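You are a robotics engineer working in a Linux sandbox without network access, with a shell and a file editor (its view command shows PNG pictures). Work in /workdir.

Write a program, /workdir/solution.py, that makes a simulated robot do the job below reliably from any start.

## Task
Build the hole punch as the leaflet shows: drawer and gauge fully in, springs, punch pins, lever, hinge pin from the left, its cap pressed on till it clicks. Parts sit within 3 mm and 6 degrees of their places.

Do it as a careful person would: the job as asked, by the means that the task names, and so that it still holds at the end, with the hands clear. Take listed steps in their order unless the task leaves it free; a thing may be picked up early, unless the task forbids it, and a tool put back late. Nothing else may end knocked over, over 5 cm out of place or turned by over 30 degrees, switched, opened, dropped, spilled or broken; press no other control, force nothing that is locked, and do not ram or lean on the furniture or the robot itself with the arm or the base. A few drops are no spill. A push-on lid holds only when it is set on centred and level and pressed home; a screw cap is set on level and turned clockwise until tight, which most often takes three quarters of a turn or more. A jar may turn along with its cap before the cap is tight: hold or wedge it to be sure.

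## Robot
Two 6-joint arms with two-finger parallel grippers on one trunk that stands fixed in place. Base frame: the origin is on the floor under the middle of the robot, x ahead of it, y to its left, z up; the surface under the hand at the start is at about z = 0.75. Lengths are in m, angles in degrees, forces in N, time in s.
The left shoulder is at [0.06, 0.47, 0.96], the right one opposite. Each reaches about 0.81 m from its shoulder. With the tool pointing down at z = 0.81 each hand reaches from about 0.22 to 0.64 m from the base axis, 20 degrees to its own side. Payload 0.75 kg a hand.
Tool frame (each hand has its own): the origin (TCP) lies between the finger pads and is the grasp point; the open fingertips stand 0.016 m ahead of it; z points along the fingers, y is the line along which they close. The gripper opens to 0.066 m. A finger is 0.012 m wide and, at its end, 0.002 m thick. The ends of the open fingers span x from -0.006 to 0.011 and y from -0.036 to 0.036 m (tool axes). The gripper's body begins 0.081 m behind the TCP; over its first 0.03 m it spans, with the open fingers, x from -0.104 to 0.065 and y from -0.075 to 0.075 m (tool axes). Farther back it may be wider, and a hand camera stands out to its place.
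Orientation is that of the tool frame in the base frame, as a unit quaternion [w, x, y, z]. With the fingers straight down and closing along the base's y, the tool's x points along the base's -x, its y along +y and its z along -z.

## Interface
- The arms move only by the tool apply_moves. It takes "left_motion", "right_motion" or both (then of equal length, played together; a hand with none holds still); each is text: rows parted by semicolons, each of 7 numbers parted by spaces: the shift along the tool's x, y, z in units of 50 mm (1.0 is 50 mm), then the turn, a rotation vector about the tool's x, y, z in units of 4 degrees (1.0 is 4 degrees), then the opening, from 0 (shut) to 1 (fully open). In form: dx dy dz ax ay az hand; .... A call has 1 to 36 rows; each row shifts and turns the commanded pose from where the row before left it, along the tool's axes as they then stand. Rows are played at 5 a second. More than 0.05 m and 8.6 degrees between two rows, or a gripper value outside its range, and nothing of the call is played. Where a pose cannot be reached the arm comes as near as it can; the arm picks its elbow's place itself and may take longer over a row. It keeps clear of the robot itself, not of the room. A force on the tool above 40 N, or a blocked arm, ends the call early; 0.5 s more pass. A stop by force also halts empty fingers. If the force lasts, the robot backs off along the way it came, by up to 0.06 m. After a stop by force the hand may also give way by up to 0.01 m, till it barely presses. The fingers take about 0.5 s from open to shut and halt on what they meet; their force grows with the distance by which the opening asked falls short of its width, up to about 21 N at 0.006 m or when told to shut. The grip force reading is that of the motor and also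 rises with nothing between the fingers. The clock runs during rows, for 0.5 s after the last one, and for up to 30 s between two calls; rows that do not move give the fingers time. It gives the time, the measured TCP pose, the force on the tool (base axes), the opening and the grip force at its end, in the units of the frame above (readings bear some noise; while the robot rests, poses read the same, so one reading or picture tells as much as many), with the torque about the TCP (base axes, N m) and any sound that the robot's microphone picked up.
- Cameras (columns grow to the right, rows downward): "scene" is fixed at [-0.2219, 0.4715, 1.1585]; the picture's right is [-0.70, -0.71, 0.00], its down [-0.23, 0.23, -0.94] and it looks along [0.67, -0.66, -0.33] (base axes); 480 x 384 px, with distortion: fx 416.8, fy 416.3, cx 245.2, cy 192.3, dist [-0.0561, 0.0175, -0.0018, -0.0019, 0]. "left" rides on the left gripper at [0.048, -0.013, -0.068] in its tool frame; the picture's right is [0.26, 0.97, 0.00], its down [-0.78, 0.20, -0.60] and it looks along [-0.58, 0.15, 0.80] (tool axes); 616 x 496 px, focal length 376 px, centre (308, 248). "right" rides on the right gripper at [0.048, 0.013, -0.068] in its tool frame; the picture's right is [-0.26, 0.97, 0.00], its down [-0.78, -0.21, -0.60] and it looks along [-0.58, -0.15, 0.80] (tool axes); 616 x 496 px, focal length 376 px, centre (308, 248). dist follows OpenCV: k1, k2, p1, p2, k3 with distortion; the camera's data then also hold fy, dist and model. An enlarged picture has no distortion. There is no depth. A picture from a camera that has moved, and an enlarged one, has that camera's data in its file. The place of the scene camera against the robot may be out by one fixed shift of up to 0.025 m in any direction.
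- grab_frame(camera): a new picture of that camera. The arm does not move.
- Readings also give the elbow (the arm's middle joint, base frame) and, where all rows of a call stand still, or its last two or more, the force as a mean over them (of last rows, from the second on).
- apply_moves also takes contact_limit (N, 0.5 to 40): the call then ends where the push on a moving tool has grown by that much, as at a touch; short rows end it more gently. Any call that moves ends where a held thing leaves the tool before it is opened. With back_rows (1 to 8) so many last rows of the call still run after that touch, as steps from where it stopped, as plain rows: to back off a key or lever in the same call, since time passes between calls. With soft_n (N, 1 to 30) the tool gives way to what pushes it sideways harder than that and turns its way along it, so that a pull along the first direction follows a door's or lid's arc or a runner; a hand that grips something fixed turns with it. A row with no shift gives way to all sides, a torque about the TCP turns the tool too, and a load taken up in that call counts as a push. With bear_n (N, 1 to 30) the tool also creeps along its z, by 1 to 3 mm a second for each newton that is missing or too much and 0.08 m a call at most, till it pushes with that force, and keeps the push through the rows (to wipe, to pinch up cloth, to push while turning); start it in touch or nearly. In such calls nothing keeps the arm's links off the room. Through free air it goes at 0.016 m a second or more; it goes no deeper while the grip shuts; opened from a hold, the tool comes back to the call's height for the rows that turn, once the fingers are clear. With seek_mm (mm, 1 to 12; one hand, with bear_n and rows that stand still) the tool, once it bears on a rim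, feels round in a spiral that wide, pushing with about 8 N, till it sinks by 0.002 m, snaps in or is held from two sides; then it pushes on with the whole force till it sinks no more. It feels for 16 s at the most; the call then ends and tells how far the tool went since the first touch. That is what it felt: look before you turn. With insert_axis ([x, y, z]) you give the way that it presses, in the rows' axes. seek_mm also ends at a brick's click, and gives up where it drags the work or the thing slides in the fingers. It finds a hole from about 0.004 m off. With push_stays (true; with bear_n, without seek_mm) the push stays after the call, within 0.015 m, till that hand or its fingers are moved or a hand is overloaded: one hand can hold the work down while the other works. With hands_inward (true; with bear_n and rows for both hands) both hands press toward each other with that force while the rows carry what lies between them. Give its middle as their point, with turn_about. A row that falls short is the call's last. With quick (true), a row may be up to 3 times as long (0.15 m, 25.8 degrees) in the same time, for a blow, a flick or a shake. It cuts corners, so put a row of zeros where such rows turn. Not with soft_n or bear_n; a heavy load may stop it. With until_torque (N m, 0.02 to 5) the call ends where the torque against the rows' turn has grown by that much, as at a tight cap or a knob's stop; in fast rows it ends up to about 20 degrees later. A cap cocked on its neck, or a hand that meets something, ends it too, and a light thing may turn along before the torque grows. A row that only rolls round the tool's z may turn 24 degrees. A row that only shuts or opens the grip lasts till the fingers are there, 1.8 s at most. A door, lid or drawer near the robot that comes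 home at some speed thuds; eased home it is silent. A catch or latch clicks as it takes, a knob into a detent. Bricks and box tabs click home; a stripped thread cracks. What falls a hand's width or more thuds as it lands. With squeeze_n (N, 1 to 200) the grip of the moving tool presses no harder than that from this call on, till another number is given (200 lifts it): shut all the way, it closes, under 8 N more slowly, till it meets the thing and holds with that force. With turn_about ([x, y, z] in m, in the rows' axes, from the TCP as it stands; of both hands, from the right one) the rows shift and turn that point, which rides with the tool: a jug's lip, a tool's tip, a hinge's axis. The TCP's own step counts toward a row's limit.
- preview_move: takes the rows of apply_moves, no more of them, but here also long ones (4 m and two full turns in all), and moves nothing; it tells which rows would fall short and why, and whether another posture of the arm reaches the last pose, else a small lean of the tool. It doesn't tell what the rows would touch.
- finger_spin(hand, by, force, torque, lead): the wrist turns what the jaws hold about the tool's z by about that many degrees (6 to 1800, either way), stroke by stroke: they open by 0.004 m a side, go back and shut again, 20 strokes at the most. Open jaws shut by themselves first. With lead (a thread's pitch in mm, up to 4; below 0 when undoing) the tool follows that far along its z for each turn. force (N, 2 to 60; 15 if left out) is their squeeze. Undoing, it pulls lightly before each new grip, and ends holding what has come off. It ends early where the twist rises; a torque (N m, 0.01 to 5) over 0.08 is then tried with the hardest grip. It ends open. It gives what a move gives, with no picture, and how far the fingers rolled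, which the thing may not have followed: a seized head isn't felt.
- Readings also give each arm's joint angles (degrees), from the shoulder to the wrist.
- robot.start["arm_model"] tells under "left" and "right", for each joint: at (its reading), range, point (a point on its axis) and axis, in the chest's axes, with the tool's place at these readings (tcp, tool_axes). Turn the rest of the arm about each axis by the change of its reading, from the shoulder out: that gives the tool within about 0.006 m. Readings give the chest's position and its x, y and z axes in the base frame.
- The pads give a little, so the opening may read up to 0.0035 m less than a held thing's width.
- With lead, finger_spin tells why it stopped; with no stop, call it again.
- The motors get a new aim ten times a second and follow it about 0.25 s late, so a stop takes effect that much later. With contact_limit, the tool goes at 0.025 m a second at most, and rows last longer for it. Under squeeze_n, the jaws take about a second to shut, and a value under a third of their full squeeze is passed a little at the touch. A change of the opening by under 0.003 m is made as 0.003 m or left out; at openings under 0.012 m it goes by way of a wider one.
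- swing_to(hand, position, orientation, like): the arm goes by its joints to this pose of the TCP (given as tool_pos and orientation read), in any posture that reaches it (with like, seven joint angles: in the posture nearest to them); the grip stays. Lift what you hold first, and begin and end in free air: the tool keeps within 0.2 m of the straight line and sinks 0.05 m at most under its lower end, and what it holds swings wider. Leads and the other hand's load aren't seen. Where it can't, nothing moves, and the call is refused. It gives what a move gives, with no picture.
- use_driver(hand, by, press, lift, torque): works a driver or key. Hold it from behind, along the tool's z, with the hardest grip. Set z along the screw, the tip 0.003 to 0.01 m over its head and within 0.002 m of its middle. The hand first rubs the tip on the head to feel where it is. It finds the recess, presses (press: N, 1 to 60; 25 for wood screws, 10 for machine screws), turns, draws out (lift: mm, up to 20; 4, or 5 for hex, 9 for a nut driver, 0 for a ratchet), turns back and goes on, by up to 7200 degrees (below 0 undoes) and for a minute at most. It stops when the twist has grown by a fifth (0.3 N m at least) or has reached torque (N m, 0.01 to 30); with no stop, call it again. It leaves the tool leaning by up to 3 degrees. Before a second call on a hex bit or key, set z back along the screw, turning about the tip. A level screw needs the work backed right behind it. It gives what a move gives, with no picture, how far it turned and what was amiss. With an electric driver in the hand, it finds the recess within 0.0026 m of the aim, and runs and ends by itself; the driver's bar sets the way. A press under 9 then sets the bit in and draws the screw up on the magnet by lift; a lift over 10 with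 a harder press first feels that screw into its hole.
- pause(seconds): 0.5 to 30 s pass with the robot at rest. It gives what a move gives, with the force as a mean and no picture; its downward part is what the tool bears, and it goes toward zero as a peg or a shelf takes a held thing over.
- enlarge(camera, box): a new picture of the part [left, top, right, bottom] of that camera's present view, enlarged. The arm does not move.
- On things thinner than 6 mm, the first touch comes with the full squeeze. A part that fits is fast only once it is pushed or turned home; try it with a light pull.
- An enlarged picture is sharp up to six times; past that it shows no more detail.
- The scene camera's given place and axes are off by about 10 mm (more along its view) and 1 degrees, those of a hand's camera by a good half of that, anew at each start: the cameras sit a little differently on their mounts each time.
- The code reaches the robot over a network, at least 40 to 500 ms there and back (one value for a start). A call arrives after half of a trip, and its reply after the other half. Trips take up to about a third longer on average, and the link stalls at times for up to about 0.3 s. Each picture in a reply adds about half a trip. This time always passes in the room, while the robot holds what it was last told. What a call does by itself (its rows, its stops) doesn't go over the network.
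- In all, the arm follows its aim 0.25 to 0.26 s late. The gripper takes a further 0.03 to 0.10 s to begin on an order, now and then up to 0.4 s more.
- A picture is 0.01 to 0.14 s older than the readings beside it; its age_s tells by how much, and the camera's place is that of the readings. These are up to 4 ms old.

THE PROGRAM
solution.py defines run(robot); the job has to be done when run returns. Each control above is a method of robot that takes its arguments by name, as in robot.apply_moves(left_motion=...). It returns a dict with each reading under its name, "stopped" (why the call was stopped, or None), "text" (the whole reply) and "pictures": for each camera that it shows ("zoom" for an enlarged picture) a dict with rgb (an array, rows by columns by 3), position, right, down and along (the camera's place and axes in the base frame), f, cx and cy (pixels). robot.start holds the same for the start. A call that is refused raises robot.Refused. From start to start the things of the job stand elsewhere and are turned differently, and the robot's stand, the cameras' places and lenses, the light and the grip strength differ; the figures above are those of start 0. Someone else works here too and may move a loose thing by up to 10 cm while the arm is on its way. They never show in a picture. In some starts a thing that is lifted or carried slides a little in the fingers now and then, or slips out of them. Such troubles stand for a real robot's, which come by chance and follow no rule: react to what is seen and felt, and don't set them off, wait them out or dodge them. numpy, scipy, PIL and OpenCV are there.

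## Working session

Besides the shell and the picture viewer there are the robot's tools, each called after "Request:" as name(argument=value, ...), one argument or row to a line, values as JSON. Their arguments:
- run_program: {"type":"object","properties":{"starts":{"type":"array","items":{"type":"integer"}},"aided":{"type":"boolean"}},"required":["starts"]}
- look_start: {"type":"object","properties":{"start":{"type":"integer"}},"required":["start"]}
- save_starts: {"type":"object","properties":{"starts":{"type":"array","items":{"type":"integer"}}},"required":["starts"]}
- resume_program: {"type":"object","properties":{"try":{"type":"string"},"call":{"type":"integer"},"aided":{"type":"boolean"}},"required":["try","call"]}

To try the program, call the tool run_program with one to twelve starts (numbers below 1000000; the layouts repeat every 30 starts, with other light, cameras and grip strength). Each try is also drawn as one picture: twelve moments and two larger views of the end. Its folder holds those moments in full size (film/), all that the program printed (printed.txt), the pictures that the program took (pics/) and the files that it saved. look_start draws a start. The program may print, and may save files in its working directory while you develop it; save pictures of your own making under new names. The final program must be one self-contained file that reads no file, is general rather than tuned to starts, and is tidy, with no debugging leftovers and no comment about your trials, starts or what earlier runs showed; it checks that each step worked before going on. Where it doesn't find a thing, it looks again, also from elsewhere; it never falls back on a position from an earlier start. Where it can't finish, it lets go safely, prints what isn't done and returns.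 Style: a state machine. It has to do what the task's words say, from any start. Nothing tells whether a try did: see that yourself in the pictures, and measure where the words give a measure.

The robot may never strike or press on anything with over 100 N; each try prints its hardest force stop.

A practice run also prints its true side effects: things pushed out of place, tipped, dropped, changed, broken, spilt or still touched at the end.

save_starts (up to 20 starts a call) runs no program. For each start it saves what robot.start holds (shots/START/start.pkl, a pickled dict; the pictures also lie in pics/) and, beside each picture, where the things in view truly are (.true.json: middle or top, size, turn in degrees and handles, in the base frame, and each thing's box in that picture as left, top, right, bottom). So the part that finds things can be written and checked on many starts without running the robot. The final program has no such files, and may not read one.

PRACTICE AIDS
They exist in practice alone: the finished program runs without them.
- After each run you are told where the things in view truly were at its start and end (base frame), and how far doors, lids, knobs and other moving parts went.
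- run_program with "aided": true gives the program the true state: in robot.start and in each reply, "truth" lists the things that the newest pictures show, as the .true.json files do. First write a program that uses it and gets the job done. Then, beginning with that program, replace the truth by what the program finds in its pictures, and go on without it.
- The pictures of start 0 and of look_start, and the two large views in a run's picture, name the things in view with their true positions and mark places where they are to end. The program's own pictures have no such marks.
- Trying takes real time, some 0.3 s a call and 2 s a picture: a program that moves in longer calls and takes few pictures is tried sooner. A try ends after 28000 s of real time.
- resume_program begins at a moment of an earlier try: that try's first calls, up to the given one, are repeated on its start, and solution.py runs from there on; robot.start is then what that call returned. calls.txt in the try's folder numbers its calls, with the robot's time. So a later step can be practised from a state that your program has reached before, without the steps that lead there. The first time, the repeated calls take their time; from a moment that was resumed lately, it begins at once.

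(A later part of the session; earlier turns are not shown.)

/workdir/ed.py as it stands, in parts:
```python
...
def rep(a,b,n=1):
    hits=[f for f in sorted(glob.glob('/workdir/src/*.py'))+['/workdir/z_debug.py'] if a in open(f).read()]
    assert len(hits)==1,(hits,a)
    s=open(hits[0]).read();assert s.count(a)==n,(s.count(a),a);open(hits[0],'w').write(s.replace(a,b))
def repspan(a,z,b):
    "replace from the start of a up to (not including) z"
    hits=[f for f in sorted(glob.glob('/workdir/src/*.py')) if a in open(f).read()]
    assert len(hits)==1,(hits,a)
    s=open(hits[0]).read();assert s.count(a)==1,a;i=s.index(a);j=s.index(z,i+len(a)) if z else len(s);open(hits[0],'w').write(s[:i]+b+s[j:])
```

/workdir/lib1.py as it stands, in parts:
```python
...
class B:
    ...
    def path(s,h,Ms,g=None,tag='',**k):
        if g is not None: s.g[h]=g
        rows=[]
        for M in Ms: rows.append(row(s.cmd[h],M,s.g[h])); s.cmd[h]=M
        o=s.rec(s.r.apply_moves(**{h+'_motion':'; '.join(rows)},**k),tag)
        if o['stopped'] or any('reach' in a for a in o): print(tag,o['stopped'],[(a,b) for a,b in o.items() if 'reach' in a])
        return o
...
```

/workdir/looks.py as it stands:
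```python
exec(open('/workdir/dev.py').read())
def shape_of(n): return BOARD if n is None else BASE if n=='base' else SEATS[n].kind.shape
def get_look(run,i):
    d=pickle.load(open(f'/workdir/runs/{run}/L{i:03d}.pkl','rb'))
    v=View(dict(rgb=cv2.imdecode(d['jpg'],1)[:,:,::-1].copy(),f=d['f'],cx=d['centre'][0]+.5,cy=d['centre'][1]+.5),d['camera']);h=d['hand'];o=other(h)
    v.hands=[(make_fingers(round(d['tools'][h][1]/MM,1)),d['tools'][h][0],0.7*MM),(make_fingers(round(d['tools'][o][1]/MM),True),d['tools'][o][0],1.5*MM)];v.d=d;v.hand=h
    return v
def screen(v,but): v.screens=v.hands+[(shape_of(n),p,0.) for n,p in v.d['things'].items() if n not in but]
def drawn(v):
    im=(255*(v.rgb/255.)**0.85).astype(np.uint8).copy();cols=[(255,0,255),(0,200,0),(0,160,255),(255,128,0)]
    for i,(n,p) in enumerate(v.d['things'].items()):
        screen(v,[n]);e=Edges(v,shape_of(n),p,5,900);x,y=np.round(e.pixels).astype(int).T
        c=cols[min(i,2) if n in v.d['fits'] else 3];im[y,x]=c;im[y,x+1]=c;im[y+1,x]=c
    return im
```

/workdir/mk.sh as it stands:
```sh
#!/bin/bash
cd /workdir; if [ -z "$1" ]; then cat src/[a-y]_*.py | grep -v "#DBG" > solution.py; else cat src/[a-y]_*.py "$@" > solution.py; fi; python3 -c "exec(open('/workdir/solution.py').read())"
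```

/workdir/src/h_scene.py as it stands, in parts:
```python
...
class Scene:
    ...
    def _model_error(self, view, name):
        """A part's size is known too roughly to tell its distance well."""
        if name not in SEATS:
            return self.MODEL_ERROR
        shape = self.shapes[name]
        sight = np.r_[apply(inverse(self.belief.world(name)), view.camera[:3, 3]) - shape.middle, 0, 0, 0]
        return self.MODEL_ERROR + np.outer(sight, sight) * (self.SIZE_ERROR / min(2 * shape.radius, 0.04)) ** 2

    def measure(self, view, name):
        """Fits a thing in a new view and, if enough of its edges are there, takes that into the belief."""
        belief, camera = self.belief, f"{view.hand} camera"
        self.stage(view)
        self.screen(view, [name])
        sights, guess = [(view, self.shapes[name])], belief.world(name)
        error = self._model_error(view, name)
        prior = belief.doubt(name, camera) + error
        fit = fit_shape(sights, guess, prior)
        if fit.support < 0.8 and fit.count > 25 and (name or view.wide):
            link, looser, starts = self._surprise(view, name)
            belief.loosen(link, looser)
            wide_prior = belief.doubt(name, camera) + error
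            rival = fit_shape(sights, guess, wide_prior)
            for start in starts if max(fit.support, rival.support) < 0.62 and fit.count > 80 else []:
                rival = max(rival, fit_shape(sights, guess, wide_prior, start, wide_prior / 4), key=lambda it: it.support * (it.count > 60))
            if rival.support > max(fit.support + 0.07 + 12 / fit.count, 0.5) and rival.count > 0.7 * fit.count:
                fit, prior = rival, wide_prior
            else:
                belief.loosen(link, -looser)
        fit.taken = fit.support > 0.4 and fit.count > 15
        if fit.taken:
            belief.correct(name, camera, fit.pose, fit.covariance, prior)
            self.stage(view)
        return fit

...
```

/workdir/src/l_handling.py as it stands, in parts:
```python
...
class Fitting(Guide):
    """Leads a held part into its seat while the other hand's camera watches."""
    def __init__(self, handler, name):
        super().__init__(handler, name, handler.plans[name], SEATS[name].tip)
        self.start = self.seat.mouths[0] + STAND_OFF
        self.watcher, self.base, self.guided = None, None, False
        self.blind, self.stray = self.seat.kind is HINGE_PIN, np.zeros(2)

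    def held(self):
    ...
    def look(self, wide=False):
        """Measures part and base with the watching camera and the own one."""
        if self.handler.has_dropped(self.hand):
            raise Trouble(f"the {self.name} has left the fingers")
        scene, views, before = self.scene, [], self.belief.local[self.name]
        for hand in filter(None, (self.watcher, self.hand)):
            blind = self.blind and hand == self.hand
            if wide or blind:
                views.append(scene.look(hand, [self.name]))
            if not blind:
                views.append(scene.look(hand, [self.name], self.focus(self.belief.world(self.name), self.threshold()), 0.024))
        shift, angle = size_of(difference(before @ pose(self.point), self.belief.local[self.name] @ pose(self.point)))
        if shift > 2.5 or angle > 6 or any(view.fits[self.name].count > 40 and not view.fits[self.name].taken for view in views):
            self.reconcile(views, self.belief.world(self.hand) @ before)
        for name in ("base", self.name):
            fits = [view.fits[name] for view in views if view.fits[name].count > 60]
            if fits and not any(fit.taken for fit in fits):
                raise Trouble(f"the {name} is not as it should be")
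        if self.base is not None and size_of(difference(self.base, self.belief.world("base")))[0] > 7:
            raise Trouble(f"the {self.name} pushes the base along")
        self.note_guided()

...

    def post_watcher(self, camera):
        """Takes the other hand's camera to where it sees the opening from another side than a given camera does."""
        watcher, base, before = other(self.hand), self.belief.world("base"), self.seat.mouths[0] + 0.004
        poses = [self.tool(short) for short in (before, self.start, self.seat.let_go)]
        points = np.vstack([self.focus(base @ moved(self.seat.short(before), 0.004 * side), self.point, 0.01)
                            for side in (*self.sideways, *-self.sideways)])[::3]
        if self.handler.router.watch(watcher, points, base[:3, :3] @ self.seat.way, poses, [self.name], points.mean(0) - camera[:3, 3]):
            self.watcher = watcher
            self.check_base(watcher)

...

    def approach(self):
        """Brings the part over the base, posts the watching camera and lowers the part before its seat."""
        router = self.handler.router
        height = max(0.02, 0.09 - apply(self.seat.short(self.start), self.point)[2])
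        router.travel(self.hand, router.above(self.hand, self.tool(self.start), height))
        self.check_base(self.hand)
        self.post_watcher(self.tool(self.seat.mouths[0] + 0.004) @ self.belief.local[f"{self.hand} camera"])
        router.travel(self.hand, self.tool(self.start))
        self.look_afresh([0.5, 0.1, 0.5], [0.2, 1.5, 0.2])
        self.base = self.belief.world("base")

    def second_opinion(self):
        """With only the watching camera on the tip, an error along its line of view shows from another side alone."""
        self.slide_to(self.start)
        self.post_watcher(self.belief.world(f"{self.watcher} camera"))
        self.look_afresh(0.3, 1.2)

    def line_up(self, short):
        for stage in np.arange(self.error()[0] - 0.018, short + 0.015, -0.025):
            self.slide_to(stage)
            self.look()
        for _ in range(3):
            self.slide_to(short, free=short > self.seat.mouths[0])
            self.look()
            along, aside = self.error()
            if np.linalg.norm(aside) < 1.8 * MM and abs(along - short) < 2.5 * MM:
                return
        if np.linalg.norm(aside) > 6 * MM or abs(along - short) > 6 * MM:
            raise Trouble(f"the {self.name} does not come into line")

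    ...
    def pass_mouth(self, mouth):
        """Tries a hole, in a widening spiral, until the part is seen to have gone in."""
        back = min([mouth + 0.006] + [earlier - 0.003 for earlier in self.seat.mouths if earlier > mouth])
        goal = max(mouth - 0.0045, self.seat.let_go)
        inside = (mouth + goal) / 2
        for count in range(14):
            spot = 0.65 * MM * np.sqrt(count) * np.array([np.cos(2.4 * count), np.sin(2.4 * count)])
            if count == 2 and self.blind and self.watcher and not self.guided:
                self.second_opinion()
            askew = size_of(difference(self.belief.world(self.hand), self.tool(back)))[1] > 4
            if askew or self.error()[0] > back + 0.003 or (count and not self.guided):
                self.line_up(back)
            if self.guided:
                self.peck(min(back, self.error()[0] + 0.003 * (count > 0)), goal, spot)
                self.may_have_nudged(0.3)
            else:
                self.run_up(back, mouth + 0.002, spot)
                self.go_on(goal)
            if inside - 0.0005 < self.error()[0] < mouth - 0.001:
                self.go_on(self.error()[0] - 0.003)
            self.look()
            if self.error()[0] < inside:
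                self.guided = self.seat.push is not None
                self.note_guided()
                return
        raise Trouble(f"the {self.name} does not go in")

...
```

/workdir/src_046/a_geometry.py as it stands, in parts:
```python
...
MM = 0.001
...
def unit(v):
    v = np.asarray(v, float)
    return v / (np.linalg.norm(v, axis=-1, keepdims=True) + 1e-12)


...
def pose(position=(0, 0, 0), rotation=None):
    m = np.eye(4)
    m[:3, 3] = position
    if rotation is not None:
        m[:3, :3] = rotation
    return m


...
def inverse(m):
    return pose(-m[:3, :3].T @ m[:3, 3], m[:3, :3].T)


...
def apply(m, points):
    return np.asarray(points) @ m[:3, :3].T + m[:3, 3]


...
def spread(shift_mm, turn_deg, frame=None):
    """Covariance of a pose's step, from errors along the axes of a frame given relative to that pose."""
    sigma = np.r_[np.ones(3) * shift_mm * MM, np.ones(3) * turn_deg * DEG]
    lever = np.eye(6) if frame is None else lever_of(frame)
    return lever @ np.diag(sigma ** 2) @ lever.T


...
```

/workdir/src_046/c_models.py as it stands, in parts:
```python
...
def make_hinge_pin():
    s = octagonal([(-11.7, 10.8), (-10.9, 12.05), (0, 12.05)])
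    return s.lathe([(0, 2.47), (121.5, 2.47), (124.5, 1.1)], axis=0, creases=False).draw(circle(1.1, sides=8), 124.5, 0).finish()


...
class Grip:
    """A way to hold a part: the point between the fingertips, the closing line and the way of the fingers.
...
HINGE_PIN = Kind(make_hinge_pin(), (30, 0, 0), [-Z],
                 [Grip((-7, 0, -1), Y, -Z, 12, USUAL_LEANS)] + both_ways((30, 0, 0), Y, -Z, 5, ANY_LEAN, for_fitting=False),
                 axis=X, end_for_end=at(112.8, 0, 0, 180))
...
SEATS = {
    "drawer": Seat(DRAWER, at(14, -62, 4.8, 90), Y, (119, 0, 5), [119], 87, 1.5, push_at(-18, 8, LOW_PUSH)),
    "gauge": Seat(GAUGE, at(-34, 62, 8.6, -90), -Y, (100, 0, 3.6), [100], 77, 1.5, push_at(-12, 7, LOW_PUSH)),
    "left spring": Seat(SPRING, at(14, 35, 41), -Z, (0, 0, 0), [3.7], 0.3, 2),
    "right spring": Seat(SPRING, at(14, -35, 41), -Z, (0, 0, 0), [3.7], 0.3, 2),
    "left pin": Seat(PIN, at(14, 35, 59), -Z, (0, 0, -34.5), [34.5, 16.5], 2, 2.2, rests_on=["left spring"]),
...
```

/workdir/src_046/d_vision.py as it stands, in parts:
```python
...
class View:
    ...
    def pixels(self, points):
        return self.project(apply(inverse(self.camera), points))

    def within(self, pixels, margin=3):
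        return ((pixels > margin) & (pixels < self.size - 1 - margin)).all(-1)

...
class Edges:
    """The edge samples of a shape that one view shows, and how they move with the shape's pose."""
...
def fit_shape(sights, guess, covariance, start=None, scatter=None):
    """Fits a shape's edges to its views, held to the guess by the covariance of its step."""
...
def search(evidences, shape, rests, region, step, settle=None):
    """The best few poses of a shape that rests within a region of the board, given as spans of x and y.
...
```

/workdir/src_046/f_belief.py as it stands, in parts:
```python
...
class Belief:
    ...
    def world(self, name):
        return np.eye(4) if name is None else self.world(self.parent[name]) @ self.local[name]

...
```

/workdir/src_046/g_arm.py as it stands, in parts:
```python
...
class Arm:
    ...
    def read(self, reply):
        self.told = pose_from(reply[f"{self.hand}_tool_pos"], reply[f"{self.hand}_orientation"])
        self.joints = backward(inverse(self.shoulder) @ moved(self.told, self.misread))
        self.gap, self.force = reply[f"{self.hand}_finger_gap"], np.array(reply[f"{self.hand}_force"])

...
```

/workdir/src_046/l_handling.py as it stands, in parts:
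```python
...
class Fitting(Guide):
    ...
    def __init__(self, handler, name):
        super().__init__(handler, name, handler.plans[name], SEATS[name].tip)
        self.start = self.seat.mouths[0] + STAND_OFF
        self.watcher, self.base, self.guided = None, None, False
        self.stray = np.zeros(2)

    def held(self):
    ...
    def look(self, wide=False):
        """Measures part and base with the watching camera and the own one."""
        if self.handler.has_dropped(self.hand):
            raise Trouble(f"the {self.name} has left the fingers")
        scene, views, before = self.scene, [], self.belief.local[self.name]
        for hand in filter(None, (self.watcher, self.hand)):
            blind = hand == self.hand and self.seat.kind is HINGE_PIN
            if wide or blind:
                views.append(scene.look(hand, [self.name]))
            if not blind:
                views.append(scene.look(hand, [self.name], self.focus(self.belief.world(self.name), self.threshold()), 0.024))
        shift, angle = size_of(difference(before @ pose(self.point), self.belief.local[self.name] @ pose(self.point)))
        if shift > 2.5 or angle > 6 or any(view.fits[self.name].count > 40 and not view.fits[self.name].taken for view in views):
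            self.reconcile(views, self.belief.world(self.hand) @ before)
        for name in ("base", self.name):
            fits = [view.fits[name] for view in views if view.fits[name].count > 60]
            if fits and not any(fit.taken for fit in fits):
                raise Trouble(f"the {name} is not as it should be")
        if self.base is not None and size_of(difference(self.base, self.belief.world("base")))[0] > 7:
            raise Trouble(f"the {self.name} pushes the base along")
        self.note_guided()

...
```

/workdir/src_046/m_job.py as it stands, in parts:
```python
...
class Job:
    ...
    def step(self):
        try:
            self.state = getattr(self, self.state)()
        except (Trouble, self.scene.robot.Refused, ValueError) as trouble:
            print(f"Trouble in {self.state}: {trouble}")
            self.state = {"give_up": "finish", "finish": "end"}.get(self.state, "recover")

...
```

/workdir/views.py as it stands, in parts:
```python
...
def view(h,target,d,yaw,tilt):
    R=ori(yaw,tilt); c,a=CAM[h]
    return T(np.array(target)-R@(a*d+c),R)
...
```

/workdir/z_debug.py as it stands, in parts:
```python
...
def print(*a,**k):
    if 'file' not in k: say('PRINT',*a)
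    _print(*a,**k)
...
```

```bash
cd /workdir; cat > hp1.py <<'E'
exec(open('/workdir/looks.py').read())
import re
name='hinge pin';seat=SEATS[name];shape=seat.kind.shape;R=[]
for run in sorted(glob.glob('runs/04[023678]_*')):
    if not os.path.exists(run+'/out.txt'): continue
    lines=open(run+'/out.txt').read().split('\n');state=None
    for i,l in enumerate(lines):
        m=re.search(r'==== S\d+ (\w+) (.*?) (None|\(.(\w+))',l)
        if m: state=(m.group(1),m.group(2))
        m=re.search(r'F l go_on 120.0 short ([\d.]+)',l)
        if m and state==('insert',name) and float(m.group(1))<121.5:
            ks=[int(re.search(r'L(\d+)',x).group(1)) for x in lines[i+1:i+5] if re.search(r'\] L\d+ ',x)][:2]
            if len(ks)<2: continue
            w,o=(get_look(os.path.basename(run),k) for k in ks)
            if w.hand!='right': continue
            out=[]
            for v in(w,o):
                p=v.d['things'][name];B=v.d['things']['base'];screen(v,[name])
                tipx=lambda P:(apply(inverse(B)@P,seat.tip)-apply(seat.pose,seat.tip))[0]*1000
                if v is w:
                    s=np.r_[unit(apply(inverse(p),v.camera[:3,3])-seat.tip),0,0,0];prior=spread(.5,.4,pose(seat.tip))+np.outer(s,s)*(12*MM)**2
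                else:
                    pinch=inverse(p)@v.d['tools']['left'][0]@pose(Grip.PINCH);prior=spread([1,1,1],[3,1,3],pinch)
                f=fit_shape([(v,shape)],p,prior,scatter=spread(.2,.1));out+=[tipx(p),tipx(f.pose),f.support]
            R.append(out);print(os.path.basename(run),np.round(out,2),flush=True)
R=np.array(R);print('mean',R.mean(0),'sd',R.std(0))
E
python3 hp1.py
```

```text
040_start125 [ 0.1   1.45  0.92 -0.39 -0.3   0.79]
040_start42 [  0.4  -11.75   0.88   0.6    0.36   0.82]
040_start43 [-0.2  -7.18  0.9   0.01  0.12  0.8 ]
040_start44 [-0.74 -0.91  0.85 -0.54 -0.45  0.79]
040_start47 [ 0.31 -2.36  0.97  0.45  0.61  0.83]
040_start49 [-0.14 -5.8   0.92 -0.25 -0.25  0.85]
040_start55 [ -1.03 -11.4    0.88  -0.73  -0.25   0.87]
040_start58 [ 0.08 -0.68  0.97  0.45 -0.21  0.76]
040_start63 [-0.29 -8.96  0.89  0.04  0.01  0.78]
040_start84 [0.45 0.23 0.87 0.22 0.11 0.71]
042_start1030 [ 0.34 -3.    0.91  0.2   0.33  0.82]
042_start1156 [-0.39 -9.61  0.8  -0.29  0.18  0.7 ]
042_start1253 [ 0.04 -8.68  0.88 -0.27 -0.4   0.81]
042_start1376 [-0.39 -5.51  0.91 -0.3  -0.24  0.83]
042_start1467 [ -0.09 -10.93   0.74  -0.06   0.05   0.72]
042_start300 [-0.53 -6.54  0.88  0.04  0.29  0.8 ]
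042_start512 [-0.58 -1.39  0.87 -0.6  -0.6   0.77]
042_start604 [ 0.46 -9.9   0.83  0.01  0.09  0.8 ]
042_start726 [-0.02  1.12  0.93 -0.43 -0.98  0.71]
042_start847 [-0.19 -2.37  0.91 -0.18  1.68  0.82]
042_start938 [-0.43 -6.16  0.86 -0.24 -0.04  0.79]
043_start2013 [ 0.49 -4.94  0.94  0.48  0.14  0.78]
043_start2019 [-0.75 -8.67  0.86 -0.48 -0.22  0.75]
043_start2023 [ 0.11 -6.23  0.92  0.33  0.37  0.79]
043_start2025 [ 0.37 -8.    0.88  0.22  0.49  0.65]
043_start2028 [-0.48 -8.78  0.84 -0.    0.78  0.63]
043_start2030 [-0.79 -7.79  0.86 -0.5  -0.16  0.72]
043_start2032 [ 0.06 -8.13  0.83  0.34  0.58  0.79]
043_start2034 [0.97 1.08 0.94 0.64 0.44 0.67]
043_start2036 [0.12 0.39 0.88 0.07 0.12 0.77]
043_start2039 [ 0.24 -0.89  0.88  0.24  0.36  0.74]
046_start2100 [ 0.49 -0.53  0.72  0.42  0.21  0.82]
046_start2131 [ 0.05 -8.71  0.81  0.4   1.04  0.71]
046_start2162 [-0.67 -6.61  0.87 -0.86 -1.41  0.77]
046_start2194 [-0.46 -5.53  0.87 -0.04 -0.06  0.8 ]
046_start2320 [ -0.66 -11.27   0.82  -0.26  -0.13   0.83]
046_start2352 [-1.25 -8.22  0.93 -0.74 -1.19  0.73]
047_start2352 [-1.12 -9.47  0.93 -0.58  1.89  0.74]
048_start2352 [-1.45 -2.12  0.92 -1.18  1.57  0.73]
mean [-0.194 -5.506  0.879 -0.096  0.126  0.769] sd [0.539 3.993 0.054 0.433 0.667 0.054]
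```

```bash
cd /workdir; python3 - <<'E'
from ed import *
old=open('src_046/l_handling.py').read()
i=old.index('    def approach(self):');j=old.index('    def line_up(self, short):')
repspan('    def post_watcher(self, camera):','    def line_up(self, short):',old[i:j])
rep('''            if count == 2 and self.blind and self.watcher and not self.guided:
                self.second_opinion()
''','')
rep('''        self.blind, self.stray = self.seat.kind is HINGE_PIN, np.zeros(2)
''','''        self.stray = np.zeros(2)
''')
rep('''            blind = self.blind and hand == self.hand
''','''            blind = hand == self.hand and self.seat.kind is HINGE_PIN
''')
repspan('''        """A part's size is known too roughly to tell its distance well."""''','''    def measure(self, view, name):''','''        """A part's size is known too roughly to tell its distance well; the hinge pin's bare shaft does not tell it at all."""
        if name not in SEATS:
            return self.MODEL_ERROR
        shape, place = self.shapes[name], self.belief.world(name)
        middle, share = shape.middle, self.SIZE_ERROR / min(2 * shape.radius, 0.04)
        if shape is HINGE_PIN.shape and not view.within(view.pixels(place[:3, 3])):
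            shown = Edges(view, shape, place)
            middle, share = shown.points.mean(0) if shown.count else middle, 0.08
        sight = np.r_[apply(inverse(place), view.camera[:3, 3]) - middle, 0, 0, 0]
        return self.MODEL_ERROR + np.outer(sight, sight) * share ** 2

''')
rep('[(0, 2.47), (121.5, 2.47), (124.5, 1.1)]','[(0, 2.52), (121.5, 2.52), (124.5, 1.1)]')
E
diff -r src_046 src; cat > t_second.py <<'E'
_approach=Fitting.approach
def approach(F):
    _approach(F)
    if F.name=='hinge pin':
        for k in range(4): F.line_up(F.seat.mouths[0]+0.006+0.002*(k%2))
Fitting.approach=approach
def go(J):
    while J.state!='end' and not(J.state=='choose' and 'hinge pin' in J.done): J.step()
E
./res.sh 046_start2352 44 t_second.py
```

```text
diff -r src_046/c_models.py src/c_models.py
70c70
<     return s.lathe([(0, 2.47), (121.5, 2.47), (124.5, 1.1)], axis=0, creases=False).draw(circle(1.1, sides=8), 124.5, 0).finish()
---
>     return s.lathe([(0, 2.52), (121.5, 2.52), (124.5, 1.1)], axis=0, creases=False).draw(circle(1.1, sides=8), 124.5, 0).finish()
diff -r src_046/h_scene.py src/h_scene.py
123c123,124
<             return name, spread([3, 0.4, 3], [0.7, 8, 0.7], pinch), swings
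---
>             slides = [moved(place, -Z * distance * MM) for distance in (4, 8)]
>             return name, spread([3, 0.4, 3], [0.7, 8, 0.7], pinch), swings + slides
131c132
<         """A part's size is known too roughly to tell its distance well."""
---
>         """A part's size is known too roughly to tell its distance well; the hinge pin's bare shaft does not tell it at all."""
134,136c135,141
<         shape = self.shapes[name]
<         sight = np.r_[apply(inverse(self.belief.world(name)), view.camera[:3, 3]) - shape.middle, 0, 0, 0]
<         return self.MODEL_ERROR + np.outer(sight, sight) * (self.SIZE_ERROR / min(2 * shape.radius, 0.04)) ** 2
---
>         shape, place = self.shapes[name], self.belief.world(name)
>         middle, share = shape.middle, self.SIZE_ERROR / min(2 * shape.radius, 0.04)
>         if shape is HINGE_PIN.shape and not view.within(view.pixels(place[:3, 3])):
>             shown = Edges(view, shape, place)
>             middle, share = shown.points.mean(0) if shown.count else middle, 0.08
>         sight = np.r_[apply(inverse(place), view.camera[:3, 3]) - middle, 0, 0, 0]
>         return self.MODEL_ERROR + np.outer(sight, sight) * share ** 2
diff -r src_046/l_handling.py src/l_handling.py
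53a54,64
>     def _check_direction(self, view, name):
>         """Of a part's two ends the plainer one always fits well, so the edges found are weighed against those missed."""
>         kind, place = SEATS[name].kind, self.belief.world(name)
>         if kind.end_for_end is None:
>             return
>         self.scene.screen(view, [name])
>         kept, turned = (fit_shape([(view, kind.shape)], guess, lying_doubt(guess, 1.5, 2)) for guess in (place, place @ kind.end_for_end))
>         if turned.count * (turned.support - 0.43) > kept.count * (kept.support - 0.43) + 3:
>             self.belief.put(name, None, turned.pose, turned.covariance + spread(0.7, 1.5))
>             raise Trouble(f"the {name} lies the other way round")
> 
55c66
<         hand, belief, arm, kind = plan.hand, self.belief, self.scene.arms[plan.hand], SEATS[name].kind
---
>         hand, belief, arm = plan.hand, self.belief, self.scene.arms[plan.hand]
64,68c75
<         view = self._confirm(hand, name, True)
<         if kind.end_for_end is not None:
<             turned = belief.world(name) @ kind.end_for_end
<             if self.scene.prefers([view], name, [turned], lying_doubt(turned, 1.5, 2)):
<                 raise Trouble(f"the {name} lies the other way round")
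---
>         self._check_direction(self._confirm(hand, name, True), name)
292c299,300
<             if self.error()[0] > back + 0.003 or (count and not self.guided):
---
>             askew = size_of(difference(self.belief.world(self.hand), self.tool(back)))[1] > 4
>             if askew or self.error()[0] > back + 0.003 or (count and not self.guided):
[503] ==== S44 insert hinge pin ('left', 20) cpu 151 t 974.2
```

Request:
resume_program(
  try="046_start2352",
  call=503,
)

```text
start 2352: the program ran to its end; ended at 1063 s after 64 calls; force stops 0; side effects: none; picture: runs/049_start2352/film.png
truly, at the start (base frame, m): chip drawer middle [0.251, -0.337, 0.771], turned -96.0 degrees; paper gauge middle [0.271, 0.279, 0.773], turned 108.0 degrees; punch pin middle [0.445, -0.091, 0.783], turned -41.0 degrees; return spring middle [0.45, 0.088, 0.771], turned -166.0 degrees; punch pin middle [0.411, -0.153, 0.783], turned -152.0 degrees; punch lever middle [0.379, 0.225, 0.779], turned -90.0 degrees; hinge pin middle [0.384, -0.316, 0.774], turned 0.0 degrees; pin cap middle [0.44, -0.328, 0.774], turned -157.0 degrees; punch base middle [0.325, -0.05, 0.806], turned -90.0 degrees; punch parts board middle [0.345, -0.05, 0.765], turned -90.0 degrees; punch leaflet middle [0.611, -0.025, 0.883], turned -93.0 degrees; index card middle [0.61, 0.32, 0.751], turned -87.0 degrees
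truly, at the end (base frame, m): chip drawer middle [0.339, -0.064, 0.775], turned -89.0 degrees; paper gauge middle [0.291, -0.035, 0.782], turned -89.0 degrees; return spring middle [0.34, -0.086, 0.812], turned -84.0 degrees; punch pin middle [0.338, -0.017, 0.808], turned -42.0 degrees; return spring middle [0.338, -0.017, 0.812], turned -158.0 degrees; punch lever middle [0.324, -0.053, 0.838], turned -89.0 degrees; hinge pin middle [0.369, -0.05, 0.84], turned -179.0 degrees; pin cap middle [0.44, -0.328, 0.774], turned -157.0 degrees; punch base middle [0.325, -0.052, 0.806], turned -89.0 degrees; punch parts board middle [0.345, -0.05, 0.765], turned -90.0 degrees; punch leaflet middle [0.611, -0.025, 0.883], turned -93.0 degrees; index card middle [0.61, 0.32, 0.751], turned -87.0 degrees
```

```bash
cd /workdir; awk '/==== S44/{f=1} f' runs/049_start2352/out.txt | cut -c1-150 | head -90
```

```text
[505] ==== S44 insert hinge pin ('left', 20) cpu 0 t 976.1
[508] L233 left z1.0 board:0.91/305(0.6,0.1d) base:0.73/35(0.1,0.0d)
[509] watch right True [-175.93   29.29  141.96]
[510] L234 right z1.0 board:0.81/444(0.3,0.1d) base:0.83/225(0.2,0.0d)
[512] L235 right z1.0 board:0.82/442(0.0,0.0d) base:0.83/227(0.1,0.0d) hinge pin:0.72/71(0.6,0.2d)
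[513] L236 right z5.0 board:0.86/256(0.1,0.0d) base:0.79/194(0.1,0.1d) hinge pin:0.88/170(0.3,0.3d)
[514] L237 left z1.0 board:0.90/242(0.3,0.0d) base:0.60/18(0.0,0.0d) hinge pin:0.70/80(0.2,0.1d)
[514]    F l look short 136.1 aside [ 0. -1.] rot [-0.1  0.2  0. ] F [ 1.5 -1.4 -0.4] base [ 0.18 -1.96] 1.2
[515]    F l slide 130.5 short 130.8 aside [-1.9 -1.2] rot [0.2 0.4 0.1] F [-1.8  1.1 -1.8]
[516] L238 right z5.0 board:0.86/236(0.1,0.0d) base:0.80/200(0.1,0.1d) hinge pin:0.89/170(0.9,0.0d)
[517] L239 left z1.0 board:0.89/257(0.4,0.1d) base:0.53/21(0.1,0.0d) hinge pin:0.73/80(0.1,0.2d)
[517]    F l look short 131.3 aside [-1.8 -1.4] rot [0.1 0.4 0.1] F [-1.8  1.1 -1.8] base [ 0.37 -2.18] 1.2
[518]    F l slide 130.5 short 129.9 aside [-0.9  0.6] rot [ 0.1 -0.1 -0.2] F [-1.6  0.1 -1.8]
[519] L240 right z5.0 board:0.85/214(0.1,0.0d) base:0.80/184(0.1,0.0d) hinge pin:0.89/170(0.1,0.0d)
[520] L241 left z1.0 board:0.90/263(0.1,0.0d) base:0.62/25(0.0,0.0d) hinge pin:0.70/80(0.0,0.1d)
[520]    F l look short 129.3 aside [-0.7  0.4] rot [-0.  -0.  -0.2] F [-1.6  0.1 -1.8] base [ 0.55 -2.18] 1.2
[521]    F l slide 132.5 short 131.3 aside [-0.2  0.3] rot [-0.1  0.1 -0. ] F [-1.5  1.1 -2.3]
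[522] L242 right z5.0 board:0.85/217(0.2,0.0d) base:0.80/188(0.1,0.0d) hinge pin:0.88/170(0.3,0.0d)
[523] L243 left z1.0 board:0.90/262(0.1,0.0d) base:0.61/26(0.2,0.0d) hinge pin:0.70/80(0.0,0.1d)
[523]    F l look short 131.5 aside [-0.5  0.5] rot [-0.2 -0.   0. ] F [-1.5  1.1 -2.3] base [ 0.61 -2.25] 1.2
[524]    F l slide 130.5 short 131.1 aside [-1.  -0.7] rot [0.3 0.1 0.1] F [-4.4  3.8 -1.3]
[525] L244 right z5.0 board:0.87/230(0.1,0.0d) base:0.80/194(0.2,0.0d) hinge pin:0.90/172(0.2,0.0d)
[526] L245 left z1.0 board:0.90/260(0.1,0.0d) base:0.57/25(0.2,0.0d) hinge pin:0.72/80(0.1,0.1d)
[526]    F l look short 130.9 aside [-0.6 -0.9] rot [0.1 0.2 0.1] F [-4.4  3.8 -1.3] base [ 0.59 -2.27] 1.2
[527]    F l slide 132.5 short 131.1 aside [2.4 0.1] rot [-0.2 -0.2 -0.1] F [ 1.8 -2.  -1.8]
[528] L246 right z5.0 board:0.85/206(0.1,0.0d) base:0.79/187(0.2,0.0d) hinge pin:0.89/170(0.3,0.0d)
[529] L247 left z1.0 board:0.89/260(0.3,0.0d) base:0.56/28(0.2,0.0d) hinge pin:0.74/80(0.1,0.1d)
[529]    F l look short 131.7 aside [1.7 0.2] rot [-0.3 -0.2 -0.1] F [ 1.8 -2.  -1.8] base [ 0.79 -2.3 ] 1.1
[530]    F l peck 126.5 short 128.8 aside [ 1.  -2.1] rot [-0.2  0.3 -0.1] F [-5.6  7.1  0.8]
[531]    F l peck 126.5 short 127.8 aside [-1.4  2. ] rot [-0.2 -0.1  0.1] F [-4.7  5.7  1.7]
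[532]    F l peck 126.5 short 128.1 aside [-0.4 -1.1] rot [0.  0.3 0.2] F [-6.4  7.2 -0.2]
[533]    F l peck 126.5 short 127.6 aside [0.1 0.7] rot [0.1 0.1 0. ] F [-6.3  6.   0.7]
[534]    F l go_on 120.0 short 120.1 aside [-0.3  0.3] rot [0.1 0.1 0. ] F [-5.8  6.9  0.7]
[535] L248 right z5.0 board:0.85/171(0.1,0.0d) base:0.78/190(0.1,0.0d) hinge pin:0.93/142(0.1,0.0d)
[536] L249 left z1.0 board:0.90/285(0.1,0.0d) base:0.67/32(0.3,0.0d) hinge pin:0.69/81(0.0,0.0d)
[536]    F l look short 119.4 aside [0.2 0.3] rot [-0.   0.1  0.1] F [-5.8  6.9  0.7] base [ 0.73 -2.28] 1.2
[537]    F l peck 115.5 short 116.6 aside [ 0.1 -0.1] rot [0. 0. 0.] F [-6.3  6.9  0.7]
[538] L250 right z5.0 board:0.85/169(0.1,0.0d) base:0.79/190(0.1,0.0d) hinge pin:0.91/138(0.1,0.0d)
[539] L251 left z1.0 board:0.90/290(0.2,0.0d) base:0.67/32(0.1,0.0d) hinge pin:0.69/80(0.0,0.0d)
[539]    F l look short 116.6 aside [ 0.1 -0.4] rot [0.  0.1 0.1] F [-6.3  6.9  0.7] base [ 0.79 -2.29] 1.2
[540]    F l slide 98.6 short 101.0 aside [-0.6 -1. ] rot [0.2 0.3 0.2] F [-2.3  1.9 -2.1]
[541] L252 right z4.4 board:0.90/196(0.1,0.0d) base:0.83/186(0.3,0.0d) hinge pin:0.63/192(0.4,0.2d)
[542] L253 left z1.0 board:0.89/322(0.6,0.2d) base:0.72/50(0.2,0.0d) hinge pin:0.69/80(0.0,0.0d)
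[542]    F l look short 101.0 aside [-0.1 -0.7] rot [0.1 0.2 0.3] F [-2.3  1.9 -2.1] base [ 0.82 -2.22] 1.2
[543]    F l slide 73.6 short 74.4 aside [-0.  -0.1] rot [0.1 0.1 0.3] F [ 2.5 -2.3 -1.4]
[544] L254 right z4.4 board:0.88/179(0.1,0.0d) base:0.82/177(0.2,0.0d) hinge pin:0.71/228(0.2,0.2d)
[545] L255 left z1.0 board:0.88/379(0.3,0.1d) base:0.68/105(0.3,0.0d) hinge pin:0.70/80(0.0,0.0d)
[545]    F l look short 74.2 aside [ 0.1 -0.2] rot [-0.1 -0.   0.2] F [ 2.5 -2.3 -1.4] base [ 0.71 -2.2 ] 1.2
[546]    F l slide 48.6 short 51.8 aside [-1.2 -0.2] rot [-0.1  0.3  0.3] F [-2.   2.7 -1.1]
[547] L256 right z4.4 board:0.90/182(0.1,0.0d) base:0.81/173(0.2,0.0d) hinge pin:0.75/231(0.4,0.2d)
[548] L257 left z1.0 board:0.87/420(0.4,0.1d) base:0.73/180(0.2,0.0d) hinge pin:0.70/80(0.0,0.0d)
[548]    F l look short 51.6 aside [-0.5  0.1] rot [-0.1  0.2  0.3] F [-2.   2.7 -1.1] base [ 0.52 -2.2 ] 1.2
[549]    F l slide 22.5 short 24.5 aside [-0.3 -0.4] rot [0.  0.3 0.2] F [-4.   6.  -1.3]
[550] L258 right z4.4 board:0.92/183(0.1,0.0d) base:0.79/187(0.3,0.1d) hinge pin:0.77/114(0.4,0.1d)
[551] L259 left z1.0 board:0.89/335(0.2,0.1d) base:0.68/316(0.3,0.1d) hinge pin:0.68/79(0.0,0.0d)
[551]    F l look short 24.5 aside [-0.3 -0.4] rot [-0.1  0.3  0.2] F [-4.   6.  -1.3] base [ 0.5  -2.11] 1.2
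[552]    F l peck 12.0 short 14.2 aside [ 0.8 -0.4] rot [-0.3  0.1 -0.2] F [-6.8 10.5  0.8]
[553]    F l go_on 11.2 short 11.0 aside [ 0.9 -0.3] rot [-0.3  0.1 -0.2] F [-7.4 10.6  0.8]
[554] L260 right z4.3 board:0.93/200(0.1,0.0d) base:0.80/194(0.3,0.0d) hinge pin:0.83/71(0.3,0.1d)
[555] L261 left z1.0 board:0.89/298(0.2,0.1d) base:0.68/358(0.3,0.1d) hinge pin:0.69/74(0.0,0.0d)
[555]    F l look short 10.9 aside [ 0.4 -0.5] rot [-0.3  0.1 -0.1] F [-7.4 10.6  0.8] base [ 0.56 -1.98] 1.2
[556]    F l slide 1.0 short 3.5 aside [ 0.1 -0.4] rot [-0.2  0.2 -0.1] F [-3.8  4.8 -1.5]
[557] L262 right z4.4 board:0.92/197(0.1,0.0d) base:0.78/197(0.3,0.0d) hinge pin:0.76/51(0.3,0.0d)
[558] L263 left z1.0 board:0.90/262(0.2,0.1d) base:0.67/345(0.4,0.0d) hinge pin:0.73/73(0.0,0.0d)
[558]    F l look short 3.4 aside [-0.  -0.6] rot [-0.1  0.2 -0.1] F [-3.8  4.8 -1.5] base [ 0.58 -2.1 ] 1.3
[559]    F l slide 0.0 short 1.9 aside [-0.6  0.2] rot [-0.   0.1  0.1] F [-1.7  2.4 -1.9]
[560] L264 right z4.4 board:0.92/186(0.1,0.0d) base:0.74/196(0.2,0.0d) hinge pin:0.74/40(0.1,0.0d)
[561] L265 left z1.0 board:0.91/259(0.0,0.0d) base:0.68/344(0.3,0.0d) hinge pin:0.74/73(0.0,0.0d)
[561]    F l look short 2.1 aside [-0.3  0.4] rot [-0.1 -0.   0. ] F [-1.7  2.4 -1.9] base [ 0.51 -2.1 ] 1.3
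[563] ==== S45 check hinge pin ('left', 20) cpu 7 t 1062.0
[564] L266 left z1.0 board:0.91/364(0.3,0.0d) base:0.66/311(0.3,0.0d) hinge pin:0.59/77(1.3,6.1d)
[565] L267 left z1.7 board:0.89/314(0.0,0.0d) base:0.68/340(0.1,0.0d) hinge pin:0.70/131(0.9,4.4d)
[566] L268 right z1.0 board:0.81/438(0.1,0.0d) base:0.81/226(0.1,0.0d) hinge pin:0.66/35(0.2,0.2d)
[567] L269 right z2.2 board:0.97/121(0.1,0.0d) base:0.78/380(0.1,0.1d) hinge pin:0.77/81(0.2,0.3d)
[567] examine hinge pin True [2.   0.49 0.22]
[567] check hinge pin choose [2.   0.49 0.22] [-2.    0.15 -0.48] [-10.51  -0.03   0.22] base [ 0.38 -2.09  0.58] [-0.01  0.11  1.19]
```

```bash
cd /workdir; cp -r src src_049; ./mk.sh z_debug.py
```

```text
(no output)
```

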